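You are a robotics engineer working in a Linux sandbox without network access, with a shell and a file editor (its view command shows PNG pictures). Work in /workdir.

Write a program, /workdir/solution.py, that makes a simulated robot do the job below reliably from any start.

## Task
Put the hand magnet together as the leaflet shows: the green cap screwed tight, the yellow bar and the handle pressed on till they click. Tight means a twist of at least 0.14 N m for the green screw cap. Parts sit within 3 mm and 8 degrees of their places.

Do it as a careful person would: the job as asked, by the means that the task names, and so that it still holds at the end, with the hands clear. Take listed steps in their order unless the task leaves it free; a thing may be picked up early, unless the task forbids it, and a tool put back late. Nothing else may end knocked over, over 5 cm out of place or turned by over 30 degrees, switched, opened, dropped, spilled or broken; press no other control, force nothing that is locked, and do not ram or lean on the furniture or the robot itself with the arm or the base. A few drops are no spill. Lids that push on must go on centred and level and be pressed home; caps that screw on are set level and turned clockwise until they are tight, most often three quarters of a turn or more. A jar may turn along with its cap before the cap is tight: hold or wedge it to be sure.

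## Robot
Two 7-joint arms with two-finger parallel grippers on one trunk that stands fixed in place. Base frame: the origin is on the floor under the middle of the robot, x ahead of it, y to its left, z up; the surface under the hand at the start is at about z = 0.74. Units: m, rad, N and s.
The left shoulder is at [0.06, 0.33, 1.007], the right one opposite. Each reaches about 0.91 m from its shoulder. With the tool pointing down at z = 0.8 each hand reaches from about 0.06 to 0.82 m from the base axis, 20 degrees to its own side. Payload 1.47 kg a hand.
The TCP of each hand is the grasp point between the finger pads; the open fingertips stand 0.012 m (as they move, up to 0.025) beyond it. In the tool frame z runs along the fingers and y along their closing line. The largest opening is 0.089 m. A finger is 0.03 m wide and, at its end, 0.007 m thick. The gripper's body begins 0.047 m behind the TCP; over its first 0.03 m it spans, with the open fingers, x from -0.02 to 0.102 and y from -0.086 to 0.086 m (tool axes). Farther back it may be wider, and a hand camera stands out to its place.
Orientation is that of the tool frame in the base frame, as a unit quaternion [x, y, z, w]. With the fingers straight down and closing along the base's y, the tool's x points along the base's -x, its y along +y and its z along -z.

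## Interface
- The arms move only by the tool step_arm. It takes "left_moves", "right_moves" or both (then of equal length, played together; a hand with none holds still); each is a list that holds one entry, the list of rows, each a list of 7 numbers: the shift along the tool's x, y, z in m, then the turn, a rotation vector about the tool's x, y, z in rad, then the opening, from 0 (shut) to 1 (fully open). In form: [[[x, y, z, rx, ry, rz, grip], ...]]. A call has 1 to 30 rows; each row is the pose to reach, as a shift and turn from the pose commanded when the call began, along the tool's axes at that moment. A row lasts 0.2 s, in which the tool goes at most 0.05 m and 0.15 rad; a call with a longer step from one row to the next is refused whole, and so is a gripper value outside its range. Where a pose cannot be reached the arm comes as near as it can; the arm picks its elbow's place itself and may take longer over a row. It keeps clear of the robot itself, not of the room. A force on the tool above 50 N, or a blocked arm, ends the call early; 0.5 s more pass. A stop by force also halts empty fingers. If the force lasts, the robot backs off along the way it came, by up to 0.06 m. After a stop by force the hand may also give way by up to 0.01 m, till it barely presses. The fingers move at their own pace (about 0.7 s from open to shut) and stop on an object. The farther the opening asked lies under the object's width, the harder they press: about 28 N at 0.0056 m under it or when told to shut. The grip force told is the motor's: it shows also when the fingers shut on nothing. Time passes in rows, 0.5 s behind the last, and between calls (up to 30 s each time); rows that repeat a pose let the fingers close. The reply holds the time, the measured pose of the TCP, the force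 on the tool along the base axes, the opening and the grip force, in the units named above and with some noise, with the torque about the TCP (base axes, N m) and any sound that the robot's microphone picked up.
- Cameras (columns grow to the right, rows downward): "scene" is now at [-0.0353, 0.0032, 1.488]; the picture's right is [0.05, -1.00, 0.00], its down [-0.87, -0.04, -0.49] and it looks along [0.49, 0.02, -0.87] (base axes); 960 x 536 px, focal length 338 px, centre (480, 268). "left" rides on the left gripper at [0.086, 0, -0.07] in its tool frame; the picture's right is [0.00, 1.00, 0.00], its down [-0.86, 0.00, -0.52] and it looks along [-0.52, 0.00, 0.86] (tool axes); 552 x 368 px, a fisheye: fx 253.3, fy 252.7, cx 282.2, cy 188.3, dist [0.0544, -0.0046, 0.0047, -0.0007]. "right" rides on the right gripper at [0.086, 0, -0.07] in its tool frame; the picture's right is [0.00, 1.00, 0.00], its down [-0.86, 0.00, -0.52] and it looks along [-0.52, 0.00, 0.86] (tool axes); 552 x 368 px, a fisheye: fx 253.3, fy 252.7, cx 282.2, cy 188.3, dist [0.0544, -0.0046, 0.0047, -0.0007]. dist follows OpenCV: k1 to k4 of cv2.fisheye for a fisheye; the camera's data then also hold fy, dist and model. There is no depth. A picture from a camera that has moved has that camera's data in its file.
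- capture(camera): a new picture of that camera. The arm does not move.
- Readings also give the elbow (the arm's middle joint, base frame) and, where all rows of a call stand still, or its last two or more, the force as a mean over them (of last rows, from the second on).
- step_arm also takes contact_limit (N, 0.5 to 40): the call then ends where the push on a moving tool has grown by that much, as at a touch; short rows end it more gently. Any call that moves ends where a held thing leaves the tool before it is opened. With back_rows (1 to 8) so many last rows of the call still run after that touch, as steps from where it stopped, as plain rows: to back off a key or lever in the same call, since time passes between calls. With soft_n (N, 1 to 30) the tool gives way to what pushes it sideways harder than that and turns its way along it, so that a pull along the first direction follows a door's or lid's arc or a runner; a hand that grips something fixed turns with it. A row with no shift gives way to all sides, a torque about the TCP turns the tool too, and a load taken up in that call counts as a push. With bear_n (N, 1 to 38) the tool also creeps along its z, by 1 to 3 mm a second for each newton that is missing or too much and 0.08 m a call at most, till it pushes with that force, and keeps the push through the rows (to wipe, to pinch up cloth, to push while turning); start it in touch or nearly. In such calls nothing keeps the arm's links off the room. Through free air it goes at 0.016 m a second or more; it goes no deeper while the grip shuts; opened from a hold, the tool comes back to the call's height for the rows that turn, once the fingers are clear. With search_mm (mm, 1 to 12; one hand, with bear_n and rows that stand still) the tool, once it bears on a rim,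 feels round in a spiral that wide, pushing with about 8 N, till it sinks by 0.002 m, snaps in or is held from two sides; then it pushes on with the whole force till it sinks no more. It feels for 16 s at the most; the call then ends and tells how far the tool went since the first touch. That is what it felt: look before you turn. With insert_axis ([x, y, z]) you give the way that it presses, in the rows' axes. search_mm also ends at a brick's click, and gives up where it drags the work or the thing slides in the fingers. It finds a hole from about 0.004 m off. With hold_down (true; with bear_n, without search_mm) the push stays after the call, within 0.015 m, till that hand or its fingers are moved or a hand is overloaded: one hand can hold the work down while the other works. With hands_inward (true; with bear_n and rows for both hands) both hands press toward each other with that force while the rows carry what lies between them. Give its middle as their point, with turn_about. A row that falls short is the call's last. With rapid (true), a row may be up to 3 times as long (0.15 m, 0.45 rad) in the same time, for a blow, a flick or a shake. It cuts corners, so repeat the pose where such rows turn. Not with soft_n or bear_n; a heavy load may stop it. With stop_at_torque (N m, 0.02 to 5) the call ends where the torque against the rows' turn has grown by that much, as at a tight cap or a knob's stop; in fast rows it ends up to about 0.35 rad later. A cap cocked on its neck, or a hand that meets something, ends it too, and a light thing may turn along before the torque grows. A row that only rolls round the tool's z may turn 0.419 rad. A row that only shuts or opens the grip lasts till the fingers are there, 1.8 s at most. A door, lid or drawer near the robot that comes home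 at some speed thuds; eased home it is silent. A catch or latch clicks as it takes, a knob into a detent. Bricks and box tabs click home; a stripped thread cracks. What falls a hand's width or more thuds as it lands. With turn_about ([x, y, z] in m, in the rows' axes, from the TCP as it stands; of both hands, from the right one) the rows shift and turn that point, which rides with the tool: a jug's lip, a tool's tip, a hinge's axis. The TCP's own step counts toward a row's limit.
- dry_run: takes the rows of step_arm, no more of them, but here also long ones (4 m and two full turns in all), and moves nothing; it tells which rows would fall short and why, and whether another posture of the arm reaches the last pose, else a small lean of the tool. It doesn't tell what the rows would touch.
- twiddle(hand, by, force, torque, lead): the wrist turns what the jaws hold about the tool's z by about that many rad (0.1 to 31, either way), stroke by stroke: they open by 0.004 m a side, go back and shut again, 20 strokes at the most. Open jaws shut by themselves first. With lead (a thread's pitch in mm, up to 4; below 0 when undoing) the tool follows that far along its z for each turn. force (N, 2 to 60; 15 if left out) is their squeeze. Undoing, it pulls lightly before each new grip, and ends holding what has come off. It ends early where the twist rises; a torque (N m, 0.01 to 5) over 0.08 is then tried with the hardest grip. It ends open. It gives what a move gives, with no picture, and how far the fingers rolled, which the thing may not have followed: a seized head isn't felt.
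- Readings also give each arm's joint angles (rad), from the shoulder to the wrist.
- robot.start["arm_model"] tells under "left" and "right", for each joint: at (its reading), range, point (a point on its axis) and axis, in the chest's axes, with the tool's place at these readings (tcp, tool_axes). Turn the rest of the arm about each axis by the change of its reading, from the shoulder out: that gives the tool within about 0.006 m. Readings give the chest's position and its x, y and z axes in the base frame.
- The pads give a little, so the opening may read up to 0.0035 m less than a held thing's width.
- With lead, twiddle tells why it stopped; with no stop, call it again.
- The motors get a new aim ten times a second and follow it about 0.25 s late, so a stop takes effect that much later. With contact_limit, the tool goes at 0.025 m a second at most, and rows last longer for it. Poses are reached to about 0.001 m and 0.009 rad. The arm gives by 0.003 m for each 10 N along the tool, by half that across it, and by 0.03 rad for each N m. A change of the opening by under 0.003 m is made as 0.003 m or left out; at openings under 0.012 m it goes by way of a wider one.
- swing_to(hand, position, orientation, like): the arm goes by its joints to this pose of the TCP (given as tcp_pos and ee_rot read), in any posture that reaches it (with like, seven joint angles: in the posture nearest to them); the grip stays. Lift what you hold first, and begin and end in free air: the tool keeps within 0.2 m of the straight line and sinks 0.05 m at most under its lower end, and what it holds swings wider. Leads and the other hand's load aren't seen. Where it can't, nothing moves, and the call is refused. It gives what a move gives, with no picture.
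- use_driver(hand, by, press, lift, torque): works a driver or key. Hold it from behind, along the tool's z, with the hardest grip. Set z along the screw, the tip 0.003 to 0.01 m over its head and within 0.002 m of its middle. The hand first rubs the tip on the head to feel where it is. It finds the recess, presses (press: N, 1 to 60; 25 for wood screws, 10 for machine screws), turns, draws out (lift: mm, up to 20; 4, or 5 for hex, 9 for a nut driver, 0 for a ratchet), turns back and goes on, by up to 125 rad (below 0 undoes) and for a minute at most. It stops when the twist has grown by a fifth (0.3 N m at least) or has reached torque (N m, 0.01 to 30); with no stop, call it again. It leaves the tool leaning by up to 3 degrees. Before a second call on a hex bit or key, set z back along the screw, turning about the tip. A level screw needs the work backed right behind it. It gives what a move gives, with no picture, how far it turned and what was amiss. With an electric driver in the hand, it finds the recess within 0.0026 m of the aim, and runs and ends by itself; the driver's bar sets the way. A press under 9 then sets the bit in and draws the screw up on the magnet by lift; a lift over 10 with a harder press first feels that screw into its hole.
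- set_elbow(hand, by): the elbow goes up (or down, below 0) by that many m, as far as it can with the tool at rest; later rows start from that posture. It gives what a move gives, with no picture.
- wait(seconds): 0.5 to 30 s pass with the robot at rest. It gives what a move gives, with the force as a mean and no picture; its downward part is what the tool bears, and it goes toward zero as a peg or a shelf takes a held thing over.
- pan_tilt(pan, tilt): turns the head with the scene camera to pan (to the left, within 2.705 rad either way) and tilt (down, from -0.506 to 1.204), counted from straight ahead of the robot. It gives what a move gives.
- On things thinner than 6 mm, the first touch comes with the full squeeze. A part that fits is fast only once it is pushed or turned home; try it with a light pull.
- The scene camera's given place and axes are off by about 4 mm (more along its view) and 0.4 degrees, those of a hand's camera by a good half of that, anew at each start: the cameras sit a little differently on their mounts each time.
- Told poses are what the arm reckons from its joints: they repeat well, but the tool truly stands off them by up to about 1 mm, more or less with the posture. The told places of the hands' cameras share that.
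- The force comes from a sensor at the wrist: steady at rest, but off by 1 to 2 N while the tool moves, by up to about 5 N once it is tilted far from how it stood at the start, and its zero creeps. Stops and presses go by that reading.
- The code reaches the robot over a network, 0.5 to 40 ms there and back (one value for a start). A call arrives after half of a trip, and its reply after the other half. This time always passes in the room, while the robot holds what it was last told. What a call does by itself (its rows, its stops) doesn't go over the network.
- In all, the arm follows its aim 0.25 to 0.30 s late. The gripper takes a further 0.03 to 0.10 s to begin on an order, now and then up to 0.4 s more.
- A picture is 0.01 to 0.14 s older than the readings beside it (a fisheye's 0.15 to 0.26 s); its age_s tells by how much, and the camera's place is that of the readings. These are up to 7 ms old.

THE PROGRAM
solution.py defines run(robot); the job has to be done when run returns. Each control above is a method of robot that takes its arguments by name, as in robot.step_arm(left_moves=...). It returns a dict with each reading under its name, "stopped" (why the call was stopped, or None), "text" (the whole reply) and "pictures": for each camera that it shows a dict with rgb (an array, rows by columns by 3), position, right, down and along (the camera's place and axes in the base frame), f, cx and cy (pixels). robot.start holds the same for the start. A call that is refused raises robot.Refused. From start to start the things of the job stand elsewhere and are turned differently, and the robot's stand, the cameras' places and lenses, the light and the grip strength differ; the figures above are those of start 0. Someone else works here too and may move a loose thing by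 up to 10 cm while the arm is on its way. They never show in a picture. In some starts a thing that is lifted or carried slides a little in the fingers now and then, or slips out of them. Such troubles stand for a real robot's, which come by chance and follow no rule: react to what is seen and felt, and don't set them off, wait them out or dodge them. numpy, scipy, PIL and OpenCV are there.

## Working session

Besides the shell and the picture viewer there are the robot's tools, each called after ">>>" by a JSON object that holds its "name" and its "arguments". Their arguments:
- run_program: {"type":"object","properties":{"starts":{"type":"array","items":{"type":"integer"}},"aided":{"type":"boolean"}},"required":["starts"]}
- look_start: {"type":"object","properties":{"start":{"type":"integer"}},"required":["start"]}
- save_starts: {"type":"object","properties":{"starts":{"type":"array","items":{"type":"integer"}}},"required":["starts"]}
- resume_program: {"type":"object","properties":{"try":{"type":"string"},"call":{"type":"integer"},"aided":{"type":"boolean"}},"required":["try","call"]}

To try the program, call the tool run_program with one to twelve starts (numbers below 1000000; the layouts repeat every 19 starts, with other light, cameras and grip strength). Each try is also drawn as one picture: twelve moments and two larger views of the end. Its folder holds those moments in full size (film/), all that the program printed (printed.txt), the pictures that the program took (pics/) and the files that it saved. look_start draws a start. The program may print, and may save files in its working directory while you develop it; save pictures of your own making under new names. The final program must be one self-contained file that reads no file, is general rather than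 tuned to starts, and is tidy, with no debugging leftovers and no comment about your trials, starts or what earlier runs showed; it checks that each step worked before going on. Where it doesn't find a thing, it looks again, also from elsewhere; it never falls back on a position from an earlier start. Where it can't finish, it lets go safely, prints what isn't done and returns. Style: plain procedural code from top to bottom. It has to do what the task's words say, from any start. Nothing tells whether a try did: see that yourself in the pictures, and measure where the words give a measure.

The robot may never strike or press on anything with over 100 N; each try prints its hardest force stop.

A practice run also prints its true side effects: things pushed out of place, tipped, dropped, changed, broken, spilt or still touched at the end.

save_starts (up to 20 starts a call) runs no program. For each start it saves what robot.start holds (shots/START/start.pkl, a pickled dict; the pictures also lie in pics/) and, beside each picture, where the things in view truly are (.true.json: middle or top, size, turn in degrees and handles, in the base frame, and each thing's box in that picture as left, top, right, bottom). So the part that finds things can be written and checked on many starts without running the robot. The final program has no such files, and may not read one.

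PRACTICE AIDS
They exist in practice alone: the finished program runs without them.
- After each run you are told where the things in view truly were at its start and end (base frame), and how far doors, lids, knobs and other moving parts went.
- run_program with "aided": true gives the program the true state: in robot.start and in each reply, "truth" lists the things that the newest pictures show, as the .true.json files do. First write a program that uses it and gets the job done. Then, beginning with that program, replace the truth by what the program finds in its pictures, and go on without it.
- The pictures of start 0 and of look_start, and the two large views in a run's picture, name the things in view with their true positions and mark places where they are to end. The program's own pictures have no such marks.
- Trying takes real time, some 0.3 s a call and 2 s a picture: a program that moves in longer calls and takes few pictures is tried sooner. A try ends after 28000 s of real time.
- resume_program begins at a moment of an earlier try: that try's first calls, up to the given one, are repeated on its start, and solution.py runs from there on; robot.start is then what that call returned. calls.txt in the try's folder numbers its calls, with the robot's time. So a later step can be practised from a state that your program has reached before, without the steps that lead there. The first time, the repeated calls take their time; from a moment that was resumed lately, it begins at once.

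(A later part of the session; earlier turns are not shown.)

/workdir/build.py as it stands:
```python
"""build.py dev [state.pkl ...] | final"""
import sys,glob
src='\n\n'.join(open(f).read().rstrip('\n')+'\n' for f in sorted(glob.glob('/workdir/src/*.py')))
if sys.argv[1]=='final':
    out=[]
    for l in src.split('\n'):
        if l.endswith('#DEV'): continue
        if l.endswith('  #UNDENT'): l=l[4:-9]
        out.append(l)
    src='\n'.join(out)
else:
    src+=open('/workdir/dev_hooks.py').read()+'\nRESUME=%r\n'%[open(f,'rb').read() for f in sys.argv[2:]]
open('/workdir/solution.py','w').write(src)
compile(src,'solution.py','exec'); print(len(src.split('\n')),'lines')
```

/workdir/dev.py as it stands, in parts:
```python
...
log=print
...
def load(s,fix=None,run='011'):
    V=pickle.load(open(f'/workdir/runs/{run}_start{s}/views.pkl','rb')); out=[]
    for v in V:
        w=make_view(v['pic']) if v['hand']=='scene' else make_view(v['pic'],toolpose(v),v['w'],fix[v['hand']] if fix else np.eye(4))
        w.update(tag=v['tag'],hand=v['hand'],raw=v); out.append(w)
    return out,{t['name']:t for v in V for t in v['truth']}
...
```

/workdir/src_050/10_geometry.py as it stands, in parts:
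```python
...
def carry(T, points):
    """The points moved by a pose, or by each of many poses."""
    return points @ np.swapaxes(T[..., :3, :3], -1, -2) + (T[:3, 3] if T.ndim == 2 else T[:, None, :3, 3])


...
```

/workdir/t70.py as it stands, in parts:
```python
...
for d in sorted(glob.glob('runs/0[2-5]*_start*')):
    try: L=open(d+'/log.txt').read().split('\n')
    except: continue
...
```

```bash
cd /workdir && for f in runs/0[1-5]*_start*/log.txt; do grep -H -B4 -A1 "^LOST" $f | grep -v "view" | cut -c1-230; done | sed 's#runs/##; s#/log.txt##' | head -220
```

```text
018_start32-there 0.66 magnet [459.5 280.8 754.9] tilt 0.0 yaw 174.9 ERR [-1.5 -0.2 -0.1] true tilt 0 yaw 88.0
018_start32-    #72 141s step_arm left  [460.3 280.4 774.2] F [-0.2, 0.2, 0.2] T [-0.04, -0.02, -0.01] w 0.0541 0.1   
018_start32-    #73 143s step_arm left  [460.3 280.5 774.2] F [-0.4, 0.3, 0.4] T [-0.06, -0.04, -0.01] w 0.038 27.9   
018_start32-    #74 144s step_arm left  [459.5 280.2 879.6] F [-0.2, 0.2, -0.2] T [-0.03, -0.03, -0.01] w 0.0 20.3  stopped in row 4 (left hand): the held thing left the tool; the commanded pose is now the measured on
018_start32:LOST magnet [0.46 0.28 0.88]
018_start32-    #75 146s step_arm left  [459.5 280.6 879.2] F [-0.1, -0.3, 0.3] T [0.04, -0.01, -0.01] w 0.066 0.0   
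018_start34-there 0.78 rod [588.3 151.5 801.4] tilt 0.1 yaw 128.7 ERR [1.3 0.5 0.4] true tilt 0 yaw 119.0
018_start34-    #51 105s step_arm left  [586.8 151.4 855.7] F [-0.1, 0.0, 0.2] T [0.0, -0.02, 0.01] w 0.024 0.2   
018_start34-    #52 107s step_arm left  [586.9 151.5 855.7] F [-0.1, 0.1, 0.3] T [-0.02, -0.04, 0.01] w 0.008 28.2   
018_start34-    #53 108s step_arm left  [586.4 151.1 955.6] F [0.1, 0.2, 0.0] T [-0.02, 0.03, 0.0] w 0.0 22.3  stopped in row 4 (left hand): the held thing left the tool; the commanded pose is now the measured one 
018_start34:LOST rod [0.59 0.15 0.96]
018_start34-    #54 110s step_arm left  [586.  151.1 956.1] F [-0.1, 0.1, 0.2] T [-0.03, -0.02, 0.0] w 0.066 0.1   
018_start36-    #251 432s step_arm left  [ 449.  -118.3  776. ] F [0.4, -0.5, 0.0] T [0.09, 0.07, 0.0] w 0.0328 0.0   
018_start36-    #252 433s step_arm left  [ 448.9 -118.2  776. ] F [0.3, -0.3, -0.3] T [0.08, 0.05, 0.01] w 0.0179 28.4   
018_start36-    #253 435s step_arm left  [ 449.4 -118.2  934.9] F [0.2, -0.2, -1.2] T [0.06, 0.04, 0.0] w 0.0179 27.7   
018_start36-    #254 436s swing_to left  [396.3 -70.4 912.1] F [2.0, 1.2, -1.8] T [-0.07, 0.27, 0.03] w 0.0 22.9 thud stopped (left hand): the held thing left the tool; the commanded pose is now the measured one [ 0.7
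018_start36:LOST handle [ 0.39 -0.07  0.91]
018_start36-    #255 438s step_arm left  [395.2 -73.1 912.6] F [0.0, 0.1, 0.0] T [-0.03, 0.02, 0.01] w 0.0659 0.0   
019_start30-there 0.73 magnet [446.  129.7 755.4] tilt 0.1 yaw 135.3 ERR [-0.  -0.3  0.4] true tilt 0 yaw 104.0
019_start30-    #76 142s step_arm left  [445.5 129.2 775.4] F [-0.1, -0.2, 0.3] T [0.04, 0.0, -0.01] w 0.0532 0.1   
019_start30-    #77 143s step_arm left  [445.5 129.2 775.3] F [-0.2, -0.1, 0.2] T [0.01, 0.0, 0.0] w 0.0369 28.1   
019_start30-    #78 145s step_arm left  [445.2 129.3 887.8] F [0.0, 0.1, -0.1] T [-0.01, 0.01, -0.01] w 0.0 20.8  stopped in row 5 (left hand): the held thing left the tool; the commanded pose is now the measured one 
019_start30:LOST magnet [0.45 0.13 0.89]
019_start30-    #79 146s step_arm left  [445.2 129.1 887.9] F [-0.4, 0.1, 0.2] T [-0.02, -0.04, -0.01] w 0.0201 0.0   
019_start40-there 0.75 magnet [401.4 320.3 755.5] tilt 0.1 yaw 173.2 ERR [0.4 0.3 0.5] true tilt 0 yaw 69.0
019_start40-    #73 136s step_arm left  [400.3 319.  774.7] F [-0.2, 0.0, 0.1] T [0.02, -0.03, 0.01] w 0.0531 0.0   
019_start40-    #74 138s step_arm left  [400.4 319.  774.8] F [-0.2, -0.1, 0.7] T [0.01, -0.01, 0.01] w 0.0368 27.7   
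019_start40-    #75 139s step_arm left  [399.3 318.7 912.4] F [0.6, -0.4, -0.2] T [0.07, 0.07, 0.0] w 0.0 20.1  stopped in row 5 (left hand): the held thing left the tool; the commanded pose is now the measured one 
019_start40:LOST magnet [0.4  0.32 0.91]
019_start40-    #76 140s step_arm left  [399.5 318.7 912.6] F [0.2, -0.3, 0.3] T [0.06, 0.02, 0.0] w 0.02 0.0   
019_start46-there 0.71 rod [351.6 -16.2 801.1] tilt 0.1 yaw -142.1 ERR [-1.4 -0.2  0.1] true tilt 0 yaw -12.0
019_start46-    #46 100s step_arm right  [353.3 -15.7 856.3] F [0.0, 0.1, -0.1] T [-0.02, 0.0, 0.01] w 0.0241 0.0   
019_start46-    #47 101s step_arm right  [353.3 -15.7 856.2] F [-0.2, 0.1, -0.2] T [-0.04, -0.05, 0.01] w 0.0082 27.9   
019_start46-    #48 102s step_arm right  [353.5 -16.  951.6] F [0.1, 0.2, -0.1] T [-0.04, 0.01, 0.01] w 0.0 22.3  stopped in row 4 (right hand): the held thing left the tool; the commanded pose is now the measured one
019_start46:LOST rod [ 0.35 -0.02  0.95]
019_start46-    #49 104s step_arm right  [353.6 -15.7 952.1] F [-0.2, 0.3, 0.1] T [-0.05, -0.03, 0.0] w 0.0201 0.1   
020_start39-there 0.63 handle [501.2 -76.7 769.1] tilt 102.9 yaw -171.4 ERR [-1.8  0.3  0.1] true tilt 103 yaw -171.0
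020_start39-    #518 887s step_arm right  [487.6 -30.8 776.7] F [0.4, 0.7, 0.2] T [-0.07, 0.06, 0.0] w 0.0329 0.2   
020_start39-    #519 888s step_arm right  [487.7 -30.8 776.7] F [0.4, 0.4, 0.5] T [-0.04, 0.06, 0.0] w 0.0181 27.9   
020_start39-    #520 890s step_arm right  [487.3 -31.2 871.1] F [0.2, 0.5, -0.4] T [-0.04, 0.05, 0.0] w 0.0 22.9  stopped in row 4 (right hand): the held thing left the tool; the commanded pose is now the measured one
020_start39:LOST handle [ 0.49 -0.03  0.87]
020_start39-    #521 891s step_arm right  [487.4 -31.2 871.2] F [0.3, 0.5, 0.5] T [-0.04, 0.04, -0.01] w 0.0199 0.0   
020_start52-there 0.82 rod [534.1 380.5 792.4] tilt 0.3 yaw -101.3 ERR [ 0.1 -0.5  0.4] true tilt 0 yaw 65.0
020_start52-    #48 104s step_arm left  [533.5 380.2 846.5] F [0.3, 0.5, 0.3] T [-0.08, 0.05, 0.0] w 0.0236 0.1   
020_start52-    #49 106s step_arm left  [533.5 380.3 846.4] F [0.6, 0.4, 0.2] T [-0.05, 0.07, 0.0] w 0.008 28.1   
020_start52-    #50 107s step_arm left  [532.8 380.2 950.4] F [0.0, 0.3, 0.4] T [-0.05, 0.01, 0.01] w 0.0 22.5  stopped in row 4 (left hand): the held thing left the tool; the commanded pose is now the measured one 
020_start52:LOST rod [0.53 0.38 0.95]
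020_start52-    #51 108s step_arm left  [532.9 380.2 950.1] F [0.4, 0.2, 0.3] T [-0.03, 0.06, 0.0] w 0.02 0.0   
021_start53-there 0.74 rod [587.9 153.  801.2] tilt 0.3 yaw 127.4 ERR [0.9 2.  0.2] true tilt 0 yaw 119.0
021_start53-    #77 160s step_arm left  [586.8 152.4 856.2] F [0.5, 0.2, 0.3] T [-0.03, 0.07, 0.0] w 0.0241 0.2   
021_start53-    #78 161s step_arm left  [586.8 152.4 856.1] F [0.5, 0.2, 0.3] T [-0.05, 0.09, 0.0] w 0.0079 28.1   
021_start53-    #79 162s step_arm left  [586.7 152.3 945.1] F [0.2, 0.2, 0.3] T [-0.02, 0.03, -0.01] w 0.0 22.6  stopped in row 4 (left hand): the held thing left the tool; the commanded pose is now the measured one 
021_start53:LOST rod [0.59 0.15 0.94]
021_start53-    #80 164s step_arm left  [586.7 152.3 945.2] F [0.3, 0.1, 0.1] T [-0.01, 0.03, 0.0] w 0.0202 0.1   
027_start60-there 0.59 handle [ 450.3 -218.4  764.7] tilt 107.8 yaw 9.6 
027_start60-    #286 503s step_arm right  [ 460.2 -270.3  770.4] F [0.1, -0.1, 0.5] T [-0.01, -0.01, -0.01] w 0.0248 0.1   
027_start60-    #287 504s step_arm right  [ 460.2 -270.3  770.4] F [0.2, 0.0, 0.7] T [-0.03, 0.0, 0.0] w 0.018 27.9   
027_start60-    #288 505s step_arm right  [ 460.9 -270.7  858.6] F [0.0, -0.2, 1.3] T [-0.01, -0.01, -0.02] w 0.0 22.4  stopped in row 4 (right hand): the held thing left the tool; the commanded pose is now the measur
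027_start60:LOST handle [ 0.46 -0.27  0.86]
027_start60-    #289 506s step_arm right  [ 460.7 -271.1  858.7] F [0.2, 0.0, 0.5] T [-0.03, 0.0, -0.01] w 0.0199 0.0   
027_start66-there 0.66 rod [531.  440.1 753. ] tilt 97.7 yaw 179.6 
027_start66-    #48 101s step_arm left  [529.8 477.3 768.6] F [-2.0, -0.6, 1.8] T [0.27, -0.18, 0.25] w 0.0236 0.1   
027_start66-    #49 102s step_arm left  [529.9 477.3 768.6] F [-1.7, -0.6, 1.8] T [0.25, -0.18, 0.26] w 0.0081 27.5   
027_start66-    #50 103s step_arm left  [529.5 478.  876.9] F [-1.8, -0.8, 2.2] T [0.3, -0.16, 0.22] w 0.0 22.9  stopped in row 4 (left hand): the held thing left the tool; the commanded pose is now the measured one 
027_start66:LOST rod [0.53 0.48 0.88]
027_start66-    #51 104s step_arm left  [529.4 478.  876.6] F [-1.9, -0.7, 1.7] T [0.27, -0.18, 0.24] w 0.0201 0.0   
027_start68-there 0.70 magnet [445.9 130.6 755.2] tilt 0.0 yaw 165.6 
027_start68-    #75 142s step_arm left  [445.3 129.8 774.4] F [0.3, -0.1, 0.3] T [0.01, 0.05, 0.01] w 0.0537 0.0   
027_start68-    #76 143s step_arm left  [445.2 129.9 774.3] F [0.4, 0.1, 0.1] T [-0.02, 0.06, 0.0] w 0.0367 27.8   
027_start68-    #77 145s step_arm left  [444.8 129.6 907.7] F [0.2, 0.2, 0.2] T [-0.03, 0.04, 0.0] w 0.0 22.1  stopped in row 5 (left hand): the held thing left the tool; the commanded pose is now the measured one 
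027_start68:LOST magnet [0.45 0.13 0.91]
027_start68-    #78 146s step_arm left  [444.7 129.6 907.7] F [0.3, 0.1, 0.3] T [-0.02, 0.05, 0.0] w 0.02 0.1   
028_start53-there 0.74 rod [587.8 152.8 801.4] tilt 0.3 yaw 135.1 ERR [0.8 1.8 0.4] true tilt 0 yaw 119.0
028_start53-    #77 158s step_arm left  [586.2 153.6 855.7] F [0.4, 0.2, 0.1] T [-0.02, 0.05, 0.0] w 0.0241 0.1   
028_start53-    #78 159s step_arm left  [586.2 153.6 855.6] F [0.4, 0.0, 0.1] T [-0.01, 0.06, 0.0] w 0.0076 28.0   
028_start53-    #79 161s step_arm left  [585.8 153.8 944.1] F [0.3, 0.1, -0.2] T [-0.02, 0.04, -0.01] w 0.0 22.7  stopped in row 4 (left hand): the held thing left the tool; the commanded pose is now the measured one 
028_start53:LOST rod [0.59 0.15 0.94]
028_start53-    #80 162s step_arm left  [585.8 153.8 943.9] F [0.5, 0.3, 0.1] T [-0.03, 0.06, 0.0] w 0.0202 0.0   
030_start76-there 0.71 rod [379.5 -59.5 801. ] tilt 0.1 yaw 10.2 ERR [-1.5 -0.5 -0. ] true tilt 0 yaw 48.0
030_start76-    #173 361s step_arm left  [380.9 -58.2 856.3] F [0.3, 0.7, -0.3] T [-0.12, 0.05, -0.02] w 0.0235 0.1   
030_start76-    #174 362s step_arm left  [380.9 -58.2 856.3] F [0.0, 0.6, -0.4] T [-0.1, 0.0, -0.01] w 0.0081 28.0   
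030_start76-    #175 364s step_arm left  [379.5 -58.4 957.2] F [-0.2, 0.5, 0.3] T [-0.08, 0.0, -0.03] w 0.0 22.7  stopped in row 4 (left hand): the held thing left the tool; the commanded pose is now the measured one 
030_start76:LOST rod [ 0.38 -0.06  0.96]
030_start76-    #176 366s swing_to left  [ 445.7  342.4 1021.4] F [-0.1, 0.6, -0.3] T [-0.09, -0.01, -0.03] w 0.0 22.7   [ 0.2 -0.3 -0.1  2.2 -0.1  1.2 -1.1]
042_start92-there 0.80 rod [410.8 168.6 792.7] tilt 0.1 yaw -163.5 
042_start92-    #47 103s step_arm left  [410.3 168.1 848.2] F [0.0, -0.1, -0.1] T [0.02, -0.01, 0.0] w 0.0235 0.1   
042_start92-    #48 104s step_arm left  [410.3 168.2 848. ] F [-0.2, 0.0, -0.1] T [0.02, -0.03, 0.0] w 0.0076 27.9   
042_start92-    #49 106s step_arm left  [410.2 168.3 956.3] F [0.2, 0.0, -0.6] T [0.0, 0.03, -0.01] w 0.0 22.7  stopped in row 4 (left hand): the held thing left the tool; the commanded pose is now the measured one 
042_start92:LOST rod [0.41 0.17 0.96]
042_start92-    #50 107s step_arm left  [410.4 168.2 956.6] F [0.0, 0.0, -0.4] T [0.0, 0.01, 0.0] w 0.0199 0.0   
043_start96-there 0.57 rod [435.4 227.4 761.3] tilt 99.2 yaw -175.5 
043_start96-    #78 159s step_arm left  [432.7 252.1 778.5] F [0.9, 0.2, 0.0] T [-0.01, 0.08, -0.11] w 0.024 0.1   
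043_start96-    #79 160s step_arm left  [432.7 252.1 778.5] F [0.9, 0.3, 0.0] T [-0.04, 0.1, -0.14] w 0.0079 28.1   
043_start96-    #80 162s step_arm left  [432.2 252.2 854.2] F [0.8, 0.2, 0.0] T [-0.02, 0.07, -0.11] w 0.0 22.7  stopped in row 4 (left hand): the held thing left the tool; the commanded pose is now the measured one 
043_start96:LOST rod [0.43 0.25 0.85]
043_start96-    #81 163s step_arm left  [431.9 252.2 853.9] F [0.7, 0.2, 0.1] T [0.0, 0.07, -0.1] w 0.0199 0.1   
043_start99-there 0.77 magnet [386.5  30.7 754. ] tilt 26.5 yaw -90.9 
043_start99-    #73 144s step_arm left  [381.4  28.8 773.4] F [0.0, -0.2, -0.2] T [0.01, -0.01, 0.02] w 0.0534 0.0   
043_start99-    #74 145s step_arm left  [381.4  28.9 773.4] F [0.0, -0.2, -0.2] T [0.0, 0.0, 0.02] w 0.0378 27.8   
043_start99-    #75 147s step_arm left  [381.5  28.4 900.3] F [0.1, -0.1, 0.0] T [0.0, 0.0, 0.01] w 0.0 22.5  stopped in row 5 (left hand): the held thing left the tool; the commanded pose is now the measured one 
043_start99:LOST magnet [0.38 0.03 0.9 ]
043_start99-    #76 148s step_arm left  [381.3  28.6 900.1] F [0.2, -0.2, 0.1] T [0.02, 0.03, 0.02] w 0.0199 0.0   
--
043_start99-there 0.77 magnet [347.3  67.9 745.9] tilt 0.1 yaw -177.0 
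043_start99-    #118 217s step_arm left  [346.9  67.  765.9] F [0.0, -0.6, -0.1] T [0.09, 0.01, 0.02] w 0.0538 0.0   
043_start99-    #119 218s step_arm left  [346.9  67.  765.9] F [0.1, -0.5, 0.2] T [0.09, 0.01, 0.02] w 0.0374 27.9   
043_start99-    #120 220s step_arm left  [346.2  66.9 893.6] F [0.3, -0.5, -0.2] T [0.08, 0.05, 0.02] w 0.0 20.8  stopped in row 5 (left hand): the held thing left the tool; the commanded pose is now the measured one 
043_start99:LOST magnet [0.35 0.07 0.89]
043_start99-    #121 221s step_arm left  [346.2  66.8 893.6] F [0.0, -0.4, -0.1] T [0.06, 0.0, 0.02] w 0.0199 0.1   
--
043_start99-there 0.60 handle [490.4 142.1 770. ] tilt 102.2 yaw 89.5 
043_start99-    #332 567s step_arm right  [539.9 139.9 780.3] F [0.3, 0.3, -0.4] T [-0.04, 0.03, 0.02] w 0.0328 0.0   
043_start99-    #333 568s step_arm right  [540.6 140.4 783.4] F [-0.2, -0.4, 3.7] T [-0.03, 0.04, 0.02] w 0.0179 28.0   
043_start99-    #334 569s step_arm right  [540.3 139.3 868.7] F [0.5, 0.0, -0.8] T [-0.01, 0.07, 0.01] w 0.0 22.9  stopped in row 4 (right hand): the held thing left the tool; the commanded pose is now the measured on
043_start99:LOST handle [0.54 0.14 0.87]
043_start99-    #335 571s step_arm right  [540.1 138.  923.7] F [0.4, 0.1, 0.1] T [-0.01, 0.05, 0.03] w 0.0 22.8   
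--
043_start99-    #364 624s step_arm right  [531.8 143.8 931.3] F [0.3, -0.2, -1.4] T [0.04, 0.03, 0.01] w 0.0164 27.5   
043_start99-    #365 627s swing_to right  [ 557.2 -109.3  989.6] F [0.3, 0.3, -0.8] T [-0.06, 0.01, -0.04] w 0.0164 28.2   [ 0.7  0.3  0.   1.8 -0.9  1.3  0.1]
043_start99-    #366 629s swing_to right  [ 586.3  -96.  1019.8] F [-0.1, 0.4, -0.9] T [-0.03, -0.05, -0.03] w 0.0164 28.1   [ 0.8  0.2 -0.   2.1 -1.7  1.3  0.7]
043_start99-    #367 631s swing_to right  [ 542.2    1.  1009.2] F [-1.9, 0.7, -0.8] T [0.02, -0.08, -0.09] w 0.0 22.2  stopped (right hand): the held thing left the tool; the commanded pose is now the measured one [ 
043_start99:LOST handle [0.54 0.   1.01]
043_start99-    #368 634s swing_to right  [ 545.1 -407.2 1062.6] F [0.1, 0.6, -0.4] T [-0.05, -0.03, -0.04] w 0.0 22.8   [ 0.4 -0.1 -0.1  2.4 -1.6  1.3 -0. ]
044_start104-there 0.75 magnet [474.7  17.8 755.3] tilt 0.0 yaw -127.7 
044_start104-    #75 150s step_arm left  [474.5  17.2 775.5] F [-0.1, -0.5, 0.3] T [0.07, -0.03, 0.01] w 0.0537 0.0   
044_start104-    #76 151s step_arm left  [474.5  17.3 775.4] F [-0.1, -0.4, 0.4] T [0.09, -0.02, 0.01] w 0.0381 28.4   
044_start104-    #77 153s step_arm left  [475.   17.  915.2] F [0.1, -0.8, -0.1] T [0.12, 0.0, 0.0] w 0.0 16.7 thud stopped in row 5 (left hand): the held thing left the tool; the commanded pose is now the measured on
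044_start104:LOST magnet [0.48 0.02 0.92]
044_start104-    #78 154s step_arm left  [474.9  16.9 915.1] F [-0.2, -0.8, -0.4] T [0.12, -0.04, 0.0] w 0.02 0.0   
044_start105-there 0.73 rod [456.4 284.3 801.9] tilt 0.1 yaw -1.6 
044_start105-    #50 111s step_arm left  [456.9 283.7 857.8] F [-0.1, 0.1, 0.2] T [-0.01, -0.02, 0.01] w 0.024 0.1   
044_start105-    #51 112s step_arm left  [456.9 283.7 857.8] F [-0.2, -0.1, 0.2] T [-0.01, -0.01, 0.0] w 0.0077 27.6   
044_start105-    #52 113s step_arm left  [456.6 284.  939.7] F [-0.1, 0.2, 0.0] T [-0.04, -0.01, 0.0] w 0.0 23.0  stopped in row 4 (left hand): the held thing left the tool; the commanded pose is now the measured one 
044_start105:LOST rod [0.46 0.28 0.94]
044_start105-    #53 115s step_arm left  [456.8 283.9 940. ] F [-0.2, -0.1, 0.0] T [0.0, -0.01, 0.0] w 0.0198 0.0   
--
044_start105-there 0.61 handle [426.8  48.7 765.4] tilt 97.6 yaw 29.2 
044_start105-    #287 503s step_arm right  [451.2   6.7 776.3] F [0.1, -0.4, -0.1] T [0.06, 0.03, 0.01] w 0.0336 0.1   
044_start105-    #288 505s step_arm right  [451.2   6.7 776.2] F [0.1, -0.5, 0.0] T [0.05, 0.03, 0.0] w 0.0179 27.9   
044_start105-    #289 507s step_arm right  [451.2   6.7 935.2] F [-0.2, -0.2, -0.3] T [0.02, -0.03, 0.01] w 0.0 23.0 thud stopped in row 6 (right hand): the held thing left the tool; the commanded pose is now the meas
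044_start105:LOST handle [0.45 0.01 0.94]
044_start105-    #290 508s step_arm right  [451.    6.4 993.1] F [0.2, -0.3, -0.9] T [0.03, 0.03, 0.01] w 0.0 22.3   
044_start106-there 0.59 handle [ 329.5 -339.1  764.8] tilt 97.6 yaw -139.3 
044_start106-    #268 459s step_arm left  [ 297.4 -300.7  779.4] F [-0.2, -0.2, -0.2] T [0.02, -0.05, 0.0] w 0.0332 0.1   
044_start106-    #269 460s step_arm left  [ 297.4 -300.7  779.4] F [-0.2, -0.1, -0.2] T [-0.02, -0.05, -0.01] w 0.0181 28.0   
044_start106-    #270 462s step_arm left  [ 297.6 -300.3  918.9] F [-0.2, -0.2, -0.7] T [0.01, -0.03, 0.0] w 0.0 21.7  stopped in row 6 (left hand): the held thing left the tool; the commanded pose is now the measured
044_start106:LOST handle [ 0.3  -0.3   0.92]
044_start106-    #271 464s step_arm left  [ 298.6 -299.5  994.7] F [0.1, -0.3, -0.2] T [0.03, 0.0, 0.0] w 0.0 21.8   
--
044_start106-there 0.61 handle [ 323.4 -334.2  763.7] tilt 97.3 yaw -137.1 
044_start106-    #299 514s step_arm left  [ 288.7 -296.9  778.1] F [-0.1, -0.2, -0.5] T [0.0, -0.03, -0.01] w 0.0328 0.1   
044_start106-    #300 515s step_arm left  [ 288.8 -297.2  778.2] F [0.4, -0.1, -0.5] T [-0.05, 0.06, -0.01] w 0.0181 27.6   
044_start106-    #301 517s step_arm left  [ 287.5 -296.9  914.3] F [0.0, -0.2, -0.6] T [0.02, -0.02, 0.0] w 0.0 22.6  stopped in row 6 (left hand): the held thing left the tool; the commanded pose is now the measured 
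044_start106:LOST handle [ 0.29 -0.3   0.91]
044_start106-    #302 519s step_arm left  [ 286.  -296.3  995.8] F [0.0, -0.6, -1.0] T [0.08, -0.02, 0.0] w 0.0 23.2   
044_start97-    #102 189s step_arm right  [249.1  40.7 765.6] F [0.0, -0.2, -0.1] T [0.03, -0.03, -0.01] w 0.0437 0.0   
044_start97-    #103 190s step_arm right  [249.1  40.7 765.6] F [0.0, 0.0, 0.3] T [0.02, -0.02, -0.01] w 0.0277 28.3   
044_start97-    #104 192s step_arm right  [248.9  40.2 914. ] F [0.1, 0.1, -0.3] T [-0.01, 0.0, -0.01] w 0.0277 27.7   
044_start97-    #105 193s swing_to right  [308.8  68.7 923.7] F [2.5, 0.9, -0.2] T [-0.05, 0.22, 0.01] w 0.0 22.6 thud stopped (right hand): the held thing left the tool; the commanded pose is now the measured one [ 0
044_start97:LOST buffer [0.31 0.07 0.92]
044_start97-    #106 194s step_arm right  [306.2  64.8 981.1] F [0.0, -0.4, -0.1] T [0.07, -0.02, -0.02] w 0.0 22.0   
044_start99-there 0.58 handle [448.2 174.4 768.9] tilt 102.7 yaw -91.6 
044_start99-    #747 1247s step_arm left  [397.8 177.  778.1] F [0.1, -0.4, -0.8] T [0.04, -0.03, 0.03] w 0.0335 0.0   
044_start99-    #748 1248s step_arm left  [397.8 177.  778.1] F [-0.1, -0.5, -0.3] T [0.06, -0.03, 0.04] w 0.0179 28.0   
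044_start99-    #749 1250s step_arm left  [397.5 177.2 929.5] F [0.5, -1.0, -0.6] T [0.13, 0.03, 0.04] w 0.0 22.9 thud stopped in row 6 (left hand): the held thing left the tool; the commanded pose is now the measured
044_start99:LOST handle [0.4  0.18 0.93]
044_start99-    #750 1251s step_arm left  [397.5 177.2 929.5] F [0.3, -0.8, -0.7] T [0.1, 0.0, 0.03] w 0.0199 0.1   
050_start112-there 0.62 handle [ 438.2 -163.9  764.9] tilt 97.6 yaw 170.2 
050_start112-    #245 439s step_arm left  [ 449.7 -117.   776.5] F [0.3, 0.1, -0.4] T [-0.02, 0.04, 0.01] w 0.0329 0.0   
050_start112-    #246 440s step_arm left  [ 449.6 -117.   776.6] F [0.1, -0.1, 0.0] T [0.0, 0.07, 0.01] w 0.0179 28.0   
050_start112-    #247 442s step_arm left  [ 449.3 -116.5  884.6] F [0.1, -0.3, -0.4] T [0.02, 0.01, 0.01] w 0.0 22.8  stopped in row 5 (left hand): the held thing left the tool; the commanded pose is now the measured 
050_start112:LOST handle [ 0.45 -0.12  0.88]
050_start112-    #248 444s step_arm left  [ 448.7 -115.4  994.8] F [0.6, 0.2, -0.4] T [-0.06, 0.1, 0.0] w 0.0 22.7   
050_start119-there 0.65 magnet [417.3 298.6 754.5] tilt 0.1 yaw 170.8 
050_start119-    #74 143s step_arm left  [418.2 298.2 774.9] F [0.2, 0.2, 0.0] T [-0.03, 0.03, 0.0] w 0.0539 0.1   
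050_start119-    #75 144s step_arm left  [418.1 298.1 774.9] F [0.3, 0.2, 0.1] T [-0.05, 0.07, -0.01] w 0.0371 28.0   
050_start119-    #76 146s step_arm left  [417.7 298.3 874.3] F [0.4, -0.2, 0.1] T [0.03, 0.06, 0.0] w 0.0 20.6  stopped in row 4 (left hand): the held thing left the tool; the commanded pose is now the measured one 
050_start119:LOST magnet [0.42 0.3  0.87]
050_start119-    #77 147s step_arm left  [417.7 298.3 874.3] F [0.1, 0.0, -0.2] T [0.0, 0.0, -0.01] w 0.02 0.0   
```

```bash
cd /workdir && export OMP_NUM_THREADS=1 && cat > t72.py <<'E'
from dev import *
import re
out=[]
for d in sorted(glob.glob('runs/04[234]_start*')+glob.glob('runs/050_start*')):
    try: S=pickle.load(open(d+'/state_rod.pkl','rb'))
    except: continue
    B=np.linalg.inv(S['where']['board']); part=None; path=[]
    for l in open(d+'/log.txt'):
        if l.startswith('PLAN'): part=l.split()[1]
        m=re.match(r'    #(\d+) (\d+)s (\w+) (\w+) .*?\[([-\d. ]+)\] F .* w ([\d.]+) ([\d.]+)',l)
        if not m: continue
        p=carry(B,np.array(m[5].split(),float)/1e3); held=float(m[6])>.004 and float(m[7])>15
        if held and (m[3]=='swing_to' or not any(k=='swing_to' for k,_,_ in path)): path.append((m[3],p,m[1]))
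        elif path:
            n=sum(k=='swing_to' for k,_,_ in path)
            if n:
                path=path[-n-1:]; P=np.array([q for _,q,_ in path])
                out.append((n,d[5:],part,path[0][2],np.round(P*1e3).astype(int).tolist()))
            path=[]
import collections
print(collections.Counter((o[2],o[0]) for o in out))
for o in out:
    P=np.array(o[4])
    if o[0]>1: print(o)
E
python t72.py | cut -c1-220
```

```text
Counter({('magnet', 1): 59, ('handle', 3): 51, ('buffer', 1): 46, ('cap', 1): 45, ('spring', 1): 44, ('bar', 2): 43, ('rod', 1): 40, ('bar', 1): 10, ('rod', 2): 10, ('handle', 1): 9, ('bar', 4): 4, ('handle', 2): 4, ('sp
(2, '042_start81', 'spring', '129', [[-140, -152, 169], [-118, -35, 171], [28, 7, 174]])
(2, '042_start81', 'cap', '187', [[-125, 26, 172], [34, -3, 202], [30, -1, 202]])
(2, '042_start81', 'bar', '284', [[-56, 199, 166], [-82, 80, 142], [30, -18, 198]])
(3, '042_start81', 'handle', '373', [[-22, -164, 182], [-120, -66, 160], [-96, 16, 217], [22, -18, 254]])
(2, '042_start82', 'bar', '219', [[-43, -20, 169], [-50, -112, 122], [13, 7, 233]])
(3, '042_start82', 'handle', '279', [[-69, -296, 182], [-63, -190, 189], [-15, -147, 209], [12, 10, 256]])
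(2, '042_start84', 'bar', '251', [[-3, -113, 166], [-65, -47, 137], [31, 18, 199]])
(3, '042_start84', 'handle', '313', [[-6, -289, 184], [-40, -110, 243], [-51, -34, 230], [31, -17, 256]])
(2, '042_start85', 'rod', '50', [[-31, 398, 125], [-32, 165, 174], [18, -18, 186]])
(2, '042_start85', 'bar', '218', [[-74, -136, 165], [-26, -149, 136], [15, 5, 197]])
(3, '042_start85', 'handle', '266', [[-154, -279, 178], [-109, -300, 157], [-10, -228, 200], [11, -10, 251]])
(2, '042_start86', 'bar', '213', [[-33, 99, 166], [-38, 121, 132], [19, -10, 198]])
(3, '042_start86', 'handle', '262', [[-107, -74, 186], [-46, -192, 214], [17, -148, 236], [16, -1, 251]])
(2, '042_start87', 'rod', '51', [[24, 383, 128], [20, 240, 157], [11, -10, 174]])
(2, '042_start87', 'bar', '218', [[-140, -149, 174], [-55, -157, 156], [-12, 13, 168]])
(3, '042_start87', 'handle', '267', [[-112, -231, 188], [-172, -184, 207], [-109, -141, 267], [21, 17, 255]])
(2, '042_start88', 'magnet', '104', [[-141, 156, 165], [-45, 89, 194], [31, 6, 172]])
(4, '042_start88', 'bar', '285', [[-3, -110, 165], [-26, -39, 163], [-36, 33, 178], [-8, 54, 176], [14, -6, 197]])
(3, '042_start88', 'handle', '347', [[-148, -220, 178], [-10, 70, 225], [42, 96, 262], [9, 8, 251]])
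(3, '042_start89', 'bar', '270', [[-94, -143, 167], [-72, -47, 122], [-24, 10, 142], [15, -8, 198]])
(2, '042_start89', 'handle', '320', [[88, -46, 188], [44, -103, 179], [-22, -108, 186]])
(3, '042_start89', 'handle', '351', [[-12, -110, 176], [3, -202, 158], [56, -170, 214], [15, -5, 251]])
(2, '042_start90', 'bar', '325', [[-96, -47, 166], [-16, -84, 140], [44, -2, 174]])
(3, '042_start90', 'handle', '364', [[-86, -116, 179], [-30, -192, 165], [36, -153, 215], [12, -2, 252]])
(2, '042_start91', 'buffer', '100', [[-132, -139, 169], [-60, -18, 210], [43, 28, 168]])
(2, '042_start91', 'bar', '237', [[-73, -197, 167], [-3, -152, 153], [42, -2, 176]])
(3, '042_start91', 'handle', '286', [[12, -262, 186], [6, -274, 157], [46, -200, 199], [14, -2, 252]])
(2, '042_start92', 'rod', '73', [[-115, 243, 139], [-22, 153, 158], [36, 24, 189]])
(2, '042_start92', 'bar', '241', [[-108, -204, 166], [-47, -196, 144], [15, 4, 198]])
(3, '042_start92', 'handle', '287', [[-97, -38, 177], [-53, -125, 160], [10, -117, 206], [13, 0, 252]])
(2, '043_start100', 'spring', '156', [[-139, -152, 169], [-117, -36, 171], [29, 4, 175]])
(2, '043_start100', 'bar', '311', [[-58, 200, 167], [-83, 81, 141], [31, -19, 198]])
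(3, '043_start100', 'handle', '367', [[-21, -169, 182], [-155, -166, 194], [-110, -161, 267], [18, 11, 252]])
(2, '043_start101', 'bar', '228', [[-43, -19, 170], [-51, -110, 123], [11, 9, 233]])
(3, '043_start101', 'handle', '281', [[-69, -296, 181], [-64, -188, 188], [-17, -145, 208], [12, 12, 255]])
(2, '043_start102', 'bar', '224', [[-146, -121, 166], [-66, 42, 177], [-62, 200, 166]])
(2, '043_start102', 'bar', '256', [[-58, 199, 167], [-93, 88, 141], [33, 18, 198]])
(3, '043_start102', 'handle', '304', [[13, -80, 181], [-66, 3, 184], [-55, 42, 230], [15, -13, 251]])
(2, '043_start83', 'bar', '245', [[-155, -34, 167], [-154, -8, 142], [31, -17, 199]])
(3, '043_start83', 'handle', '291', [[13, -78, 181], [-68, 6, 184], [-57, 44, 230], [15, -12, 251]])
(2, '043_start90', 'bar', '217', [[-99, -46, 165], [-65, 47, 128], [17, -8, 197]])
(3, '043_start90', 'handle', '266', [[-86, -117, 178], [-30, -194, 164], [36, -154, 215], [12, -4, 252]])
(3, '043_start93', 'handle', '302', [[39, -197, 188], [-19, -135, 192], [-19, -89, 232], [22, 16, 256]])
(2, '043_start94', 'handle', '224', [[41, -98, 168], [27, -109, 168], [12, -121, 168]])
(2, '043_start94', 'bar', '283', [[36, -224, 167], [-50, -100, 140], [32, -18, 201]])
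(3, '043_start94', 'handle', '382', [[12, -108, 177], [-39, -10, 230], [-79, -59, 233], [21, 16, 252]])
(4, '043_start95', 'bar', '224', [[-96, -185, 166], [-65, -94, 156], [-57, -30, 166], [-51, -24, 167], [33, 20, 197]])
(3, '043_start95', 'handle', '278', [[-57, -256, 219], [-139, -220, 243], [-80, -172, 308], [17, 16, 282]])
(2, '043_start96', 'rod', '106', [[-28, 185, 128], [-42, 96, 162], [19, -20, 186]])
(2, '043_start96', 'cap', '235', [[-127, -57, 171], [32, -4, 201], [2, 17, 204]])
(2, '043_start96', 'bar', '301', [[-103, -205, 166], [-96, -79, 125], [29, 18, 198]])
(3, '043_start96', 'handle', '350', [[28, -111, 178], [62, -204, 174], [97, -156, 234], [12, -4, 253]])
(2, '043_start97', 'bar', '224', [[-96, 133, 169], [-34, 116, 165], [36, 7, 174]])
(3, '043_start97', 'handle', '271', [[5, -115, 208], [-93, -134, 221], [-63, -122, 282], [20, 15, 281]])
(5, '043_start97', 'handle', '278', [[19, 15, 286], [-59, -90, 318], [-89, -68, 279], [0, 32, 290], [-3, 61, 234], [27, -13, 285]])
(2, '043_start98', 'rod', '50', [[-45, 406, 128], [-6, 264, 118], [17, -19, 188]])
(2, '043_start98', 'bar', '223', [[-136, -120, 170], [-120, -18, 168], [33, 8, 173]])
(3, '043_start98', 'handle', '268', [[53, -300, 180], [24, -135, 204], [14, -41, 245], [20, -20, 255]])
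(2, '043_start99', 'bar', '287', [[-134, -161, 167], [-33, -178, 147], [41, -7, 175]])
(2, '043_start99', 'handle', '364', [[21, 112, 182], [47, -141, 241], [76, -128, 271]])
(2, '044_start101', 'bar', '248', [[-45, -19, 170], [-52, -100, 115], [12, 8, 234]])
(2, '044_start101', 'bar', '254', [[13, 7, 233], [-4, -148, 179], [-26, -123, 169]])
(2, '044_start101', 'bar', '287', [[-29, -117, 164], [-38, -129, 132], [14, 12, 198]])
(3, '044_start101', 'handle', '364', [[18, -109, 178], [-12, -183, 156], [27, -159, 209], [10, 3, 253]])
(2, '044_start103', 'bar', '275', [[-3, -113, 164], [-64, -46, 135], [32, 18, 198]])
(3, '044_start103', 'handle', '331', [[-2, -291, 182], [-15, -83, 215], [2, 5, 270], [19, -13, 255]])
(2, '044_start104', 'rod', '50', [[-29, 397, 129], [-31, 167, 177], [18, -18, 189]])
(2, '044_start104', 'bar', '246', [[-75, -134, 164], [-27, -148, 137], [15, 5, 199]])
(3, '044_start104', 'handle', '294', [[-153, -276, 180], [-108, -298, 160], [-9, -226, 201], [13, -8, 252]])
(2, '044_start105', 'bar', '240', [[-34, 99, 166], [-39, 122, 132], [17, -9, 198]])
(3, '044_start105', 'handle', '321', [[-83, -127, 178], [-41, -175, 164], [15, -137, 205], [12, 0, 251]])
(2, '044_start106', 'rod', '51', [[23, 386, 129], [19, 240, 157], [9, -10, 175]])
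(2, '044_start106', 'bar', '219', [[-139, -149, 172], [-54, -160, 152], [-11, 13, 167]])
(2, '044_start106', 'handle', '328', [[-130, -230, 185], [-143, -50, 187], [20, -15, 258]])
(4, '044_start107', 'bar', '296', [[-4, -113, 167], [-26, -41, 165], [-35, 30, 180], [-8, 52, 178], [15, -8, 199]])
(3, '044_start107', 'handle', '350', [[-150, -227, 178], [-78, 44, 294], [-43, 109, 226], [9, -2, 252]])
(3, '044_start108', 'bar', '222', [[-92, -143, 168], [-72, -47, 124], [-24, 9, 144], [14, -9, 199]])
(3, '044_start108', 'handle', '302', [[-13, -106, 179], [3, -200, 160], [55, -167, 216], [14, -3, 254]])
(2, '044_start109', 'bar', '217', [[-97, -47, 165], [-63, 46, 128], [19, -8, 196]])
(3, '044_start109', 'handle', '267', [[-86, -115, 177], [-29, -194, 165], [35, -155, 216], [11, -7, 254]])
(2, '044_start110', 'buffer', '101', [[-135, -137, 169], [-61, -19, 210], [44, 29, 169]])
(2, '044_start110', 'bar', '219', [[-76, -197, 165], [-6, -155, 151], [43, -5, 174]])
(3, '044_start110', 'handle', '270', [[5, -267, 184], [-1, -280, 158], [40, -205, 203], [8, -5, 256]])
(2, '044_start97', 'bar', '279', [[-96, 130, 168], [-35, 115, 164], [37, 5, 173]])
(3, '044_start97', 'handle', '326', [[4, -116, 207], [-93, -137, 221], [-64, -125, 282], [18, 14, 281]])
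(2, '044_start98', 'rod', '49', [[-45, 403, 128], [-5, 263, 119], [19, -18, 187]])
(2, '044_start98', 'bar', '217', [[-136, -120, 170], [-119, -18, 168], [33, 9, 174]])
(3, '044_start98', 'handle', '329', [[-60, 191, 178], [-133, 71, 164], [-101, -15, 219], [15, 10, 251]])
(2, '044_start99', 'bar', '217', [[-137, -161, 168], [-32, -177, 149], [41, -6, 175]])
(3, '044_start99', 'handle', '301', [[-61, 93, 176], [6, -145, 217], [54, -132, 250], [16, -6, 250]])
(3, '044_start99', 'handle', '395', [[15, -1, 253], [54, -155, 209], [13, -188, 158], [7, -115, 175]])
(3, '044_start99', 'handle', '429', [[6, -113, 178], [12, -195, 158], [54, -163, 212], [13, -6, 251]])
(3, '044_start99', 'handle', '524', [[16, -2, 252], [87, -32, 263], [49, 27, 194], [-61, 194, 176]])
(3, '044_start99', 'handle', '621', [[-63, 196, 179], [-50, 275, 163], [31, 219, 222], [14, 6, 252]])
(3, '044_start99', 'handle', '716', [[9, 4, 253], [11, 192, 220], [-76, 231, 164], [-109, 144, 181]])
(3, '044_start99', 'handle', '802', [[-151, 216, 176], [0, -88, 224], [47, -97, 253], [13, -6, 251]])
(3, '044_start99', 'handle', '897', [[15, -3, 253], [66, -25, 255], [21, 31, 197], [-92, 182, 178]])
(2, '050_start111', 'bar', '214', [[-111, -204, 165], [-50, -197, 145], [14, 4, 198]])
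(3, '050_start111', 'handle', '278', [[-101, -39, 179], [-97, 111, 240], [-27, 135, 231], [13, -3, 252]])
(3, '050_start112', 'handle', '279', [[38, -190, 217], [-77, -186, 237], [-53, -154, 304], [19, 14, 282]])
(2, '050_start113', 'bar', '259', [[40, -231, 169], [31, -8, 249], [34, 10, 176]])
(3, '050_start113', 'handle', '307', [[15, -101, 178], [-41, -11, 231], [-84, -64, 234], [13, 10, 252]])
(4, '050_start114', 'bar', '224', [[-96, -186, 168], [-66, -94, 158], [-58, -32, 167], [-52, -26, 170], [33, 18, 199]])
(3, '050_start114', 'handle', '279', [[-58, -256, 220], [-141, -223, 246], [-82, -175, 311], [15, 14, 282]])
(2, '050_start115', 'rod', '82', [[-26, 170, 129], [-47, 86, 158], [19, -21, 173]])
(2, '050_start115', 'bar', '281', [[-102, -206, 167], [-95, -80, 125], [29, 17, 199]])
(3, '050_start115', 'handle', '343', [[27, -112, 178], [61, -204, 174], [97, -155, 234], [11, -3, 253]])
(2, '050_start116', 'bar', '224', [[-96, 133, 168], [-36, 118, 165], [36, 9, 175]])
(3, '050_start116', 'handle', '271', [[3, -115, 207], [-94, -135, 220], [-62, -123, 281], [20, 14, 282]])
(2, '050_start117', 'rod', '49', [[-45, 406, 127], [-17, 276, 111], [13, -15, 188]])
(2, '050_start117', 'bar', '217', [[-140, -119, 169], [-122, -18, 167], [31, 8, 173]])
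(3, '050_start117', 'handle', '331', [[-66, 191, 179], [-166, 148, 183], [-121, 132, 251], [20, -19, 251]])
(2, '050_start118', 'bar', '231', [[-132, -158, 168], [-32, -175, 149], [40, -4, 175]])
(4, '050_start118', 'handle', '280', [[25, 109, 182], [-69, 176, 101], [-48, 260, 118], [35, 201, 197], [9, -8, 254]])
(2, '050_start119', 'spring', '156', [[-138, -151, 169], [-116, -33, 171], [31, 8, 174]])
(2, '050_start119', 'bar', '282', [[-60, 202, 166], [-83, 81, 141], [32, -19, 197]])
(3, '050_start119', 'handle', '329', [[-22, -164, 182], [-120, -64, 160], [-95, 17, 218], [23, -16, 255]])
(2, '050_start120', 'bar', '214', [[-43, -19, 168], [-50, -111, 122], [13, 9, 233]])
(3, '050_start120', 'handle', '320', [[19, -111, 176], [-11, -184, 154], [28, -161, 207], [12, 2, 252]])
(2, '050_start121', 'bar', '325', [[-144, -121, 168], [-65, 42, 179], [-62, 200, 168]])
(2, '050_start121', 'bar', '358', [[-59, 201, 166], [-95, 89, 142], [31, 18, 198]])
(3, '050_start121', 'handle', '407', [[14, -76, 181], [-66, 6, 185], [-55, 46, 231], [14, -10, 252]])
(2, '050_start122', 'bar', '286', [[-2, -113, 167], [-64, -46, 137], [32, 19, 199]])
(3, '050_start122', 'handle', '333', [[-6, -290, 184], [-16, -81, 217], [0, 7, 271], [16, -12, 255]])
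```

```bash
cd /workdir && python build.py dev
```

```text
1621 lines
```

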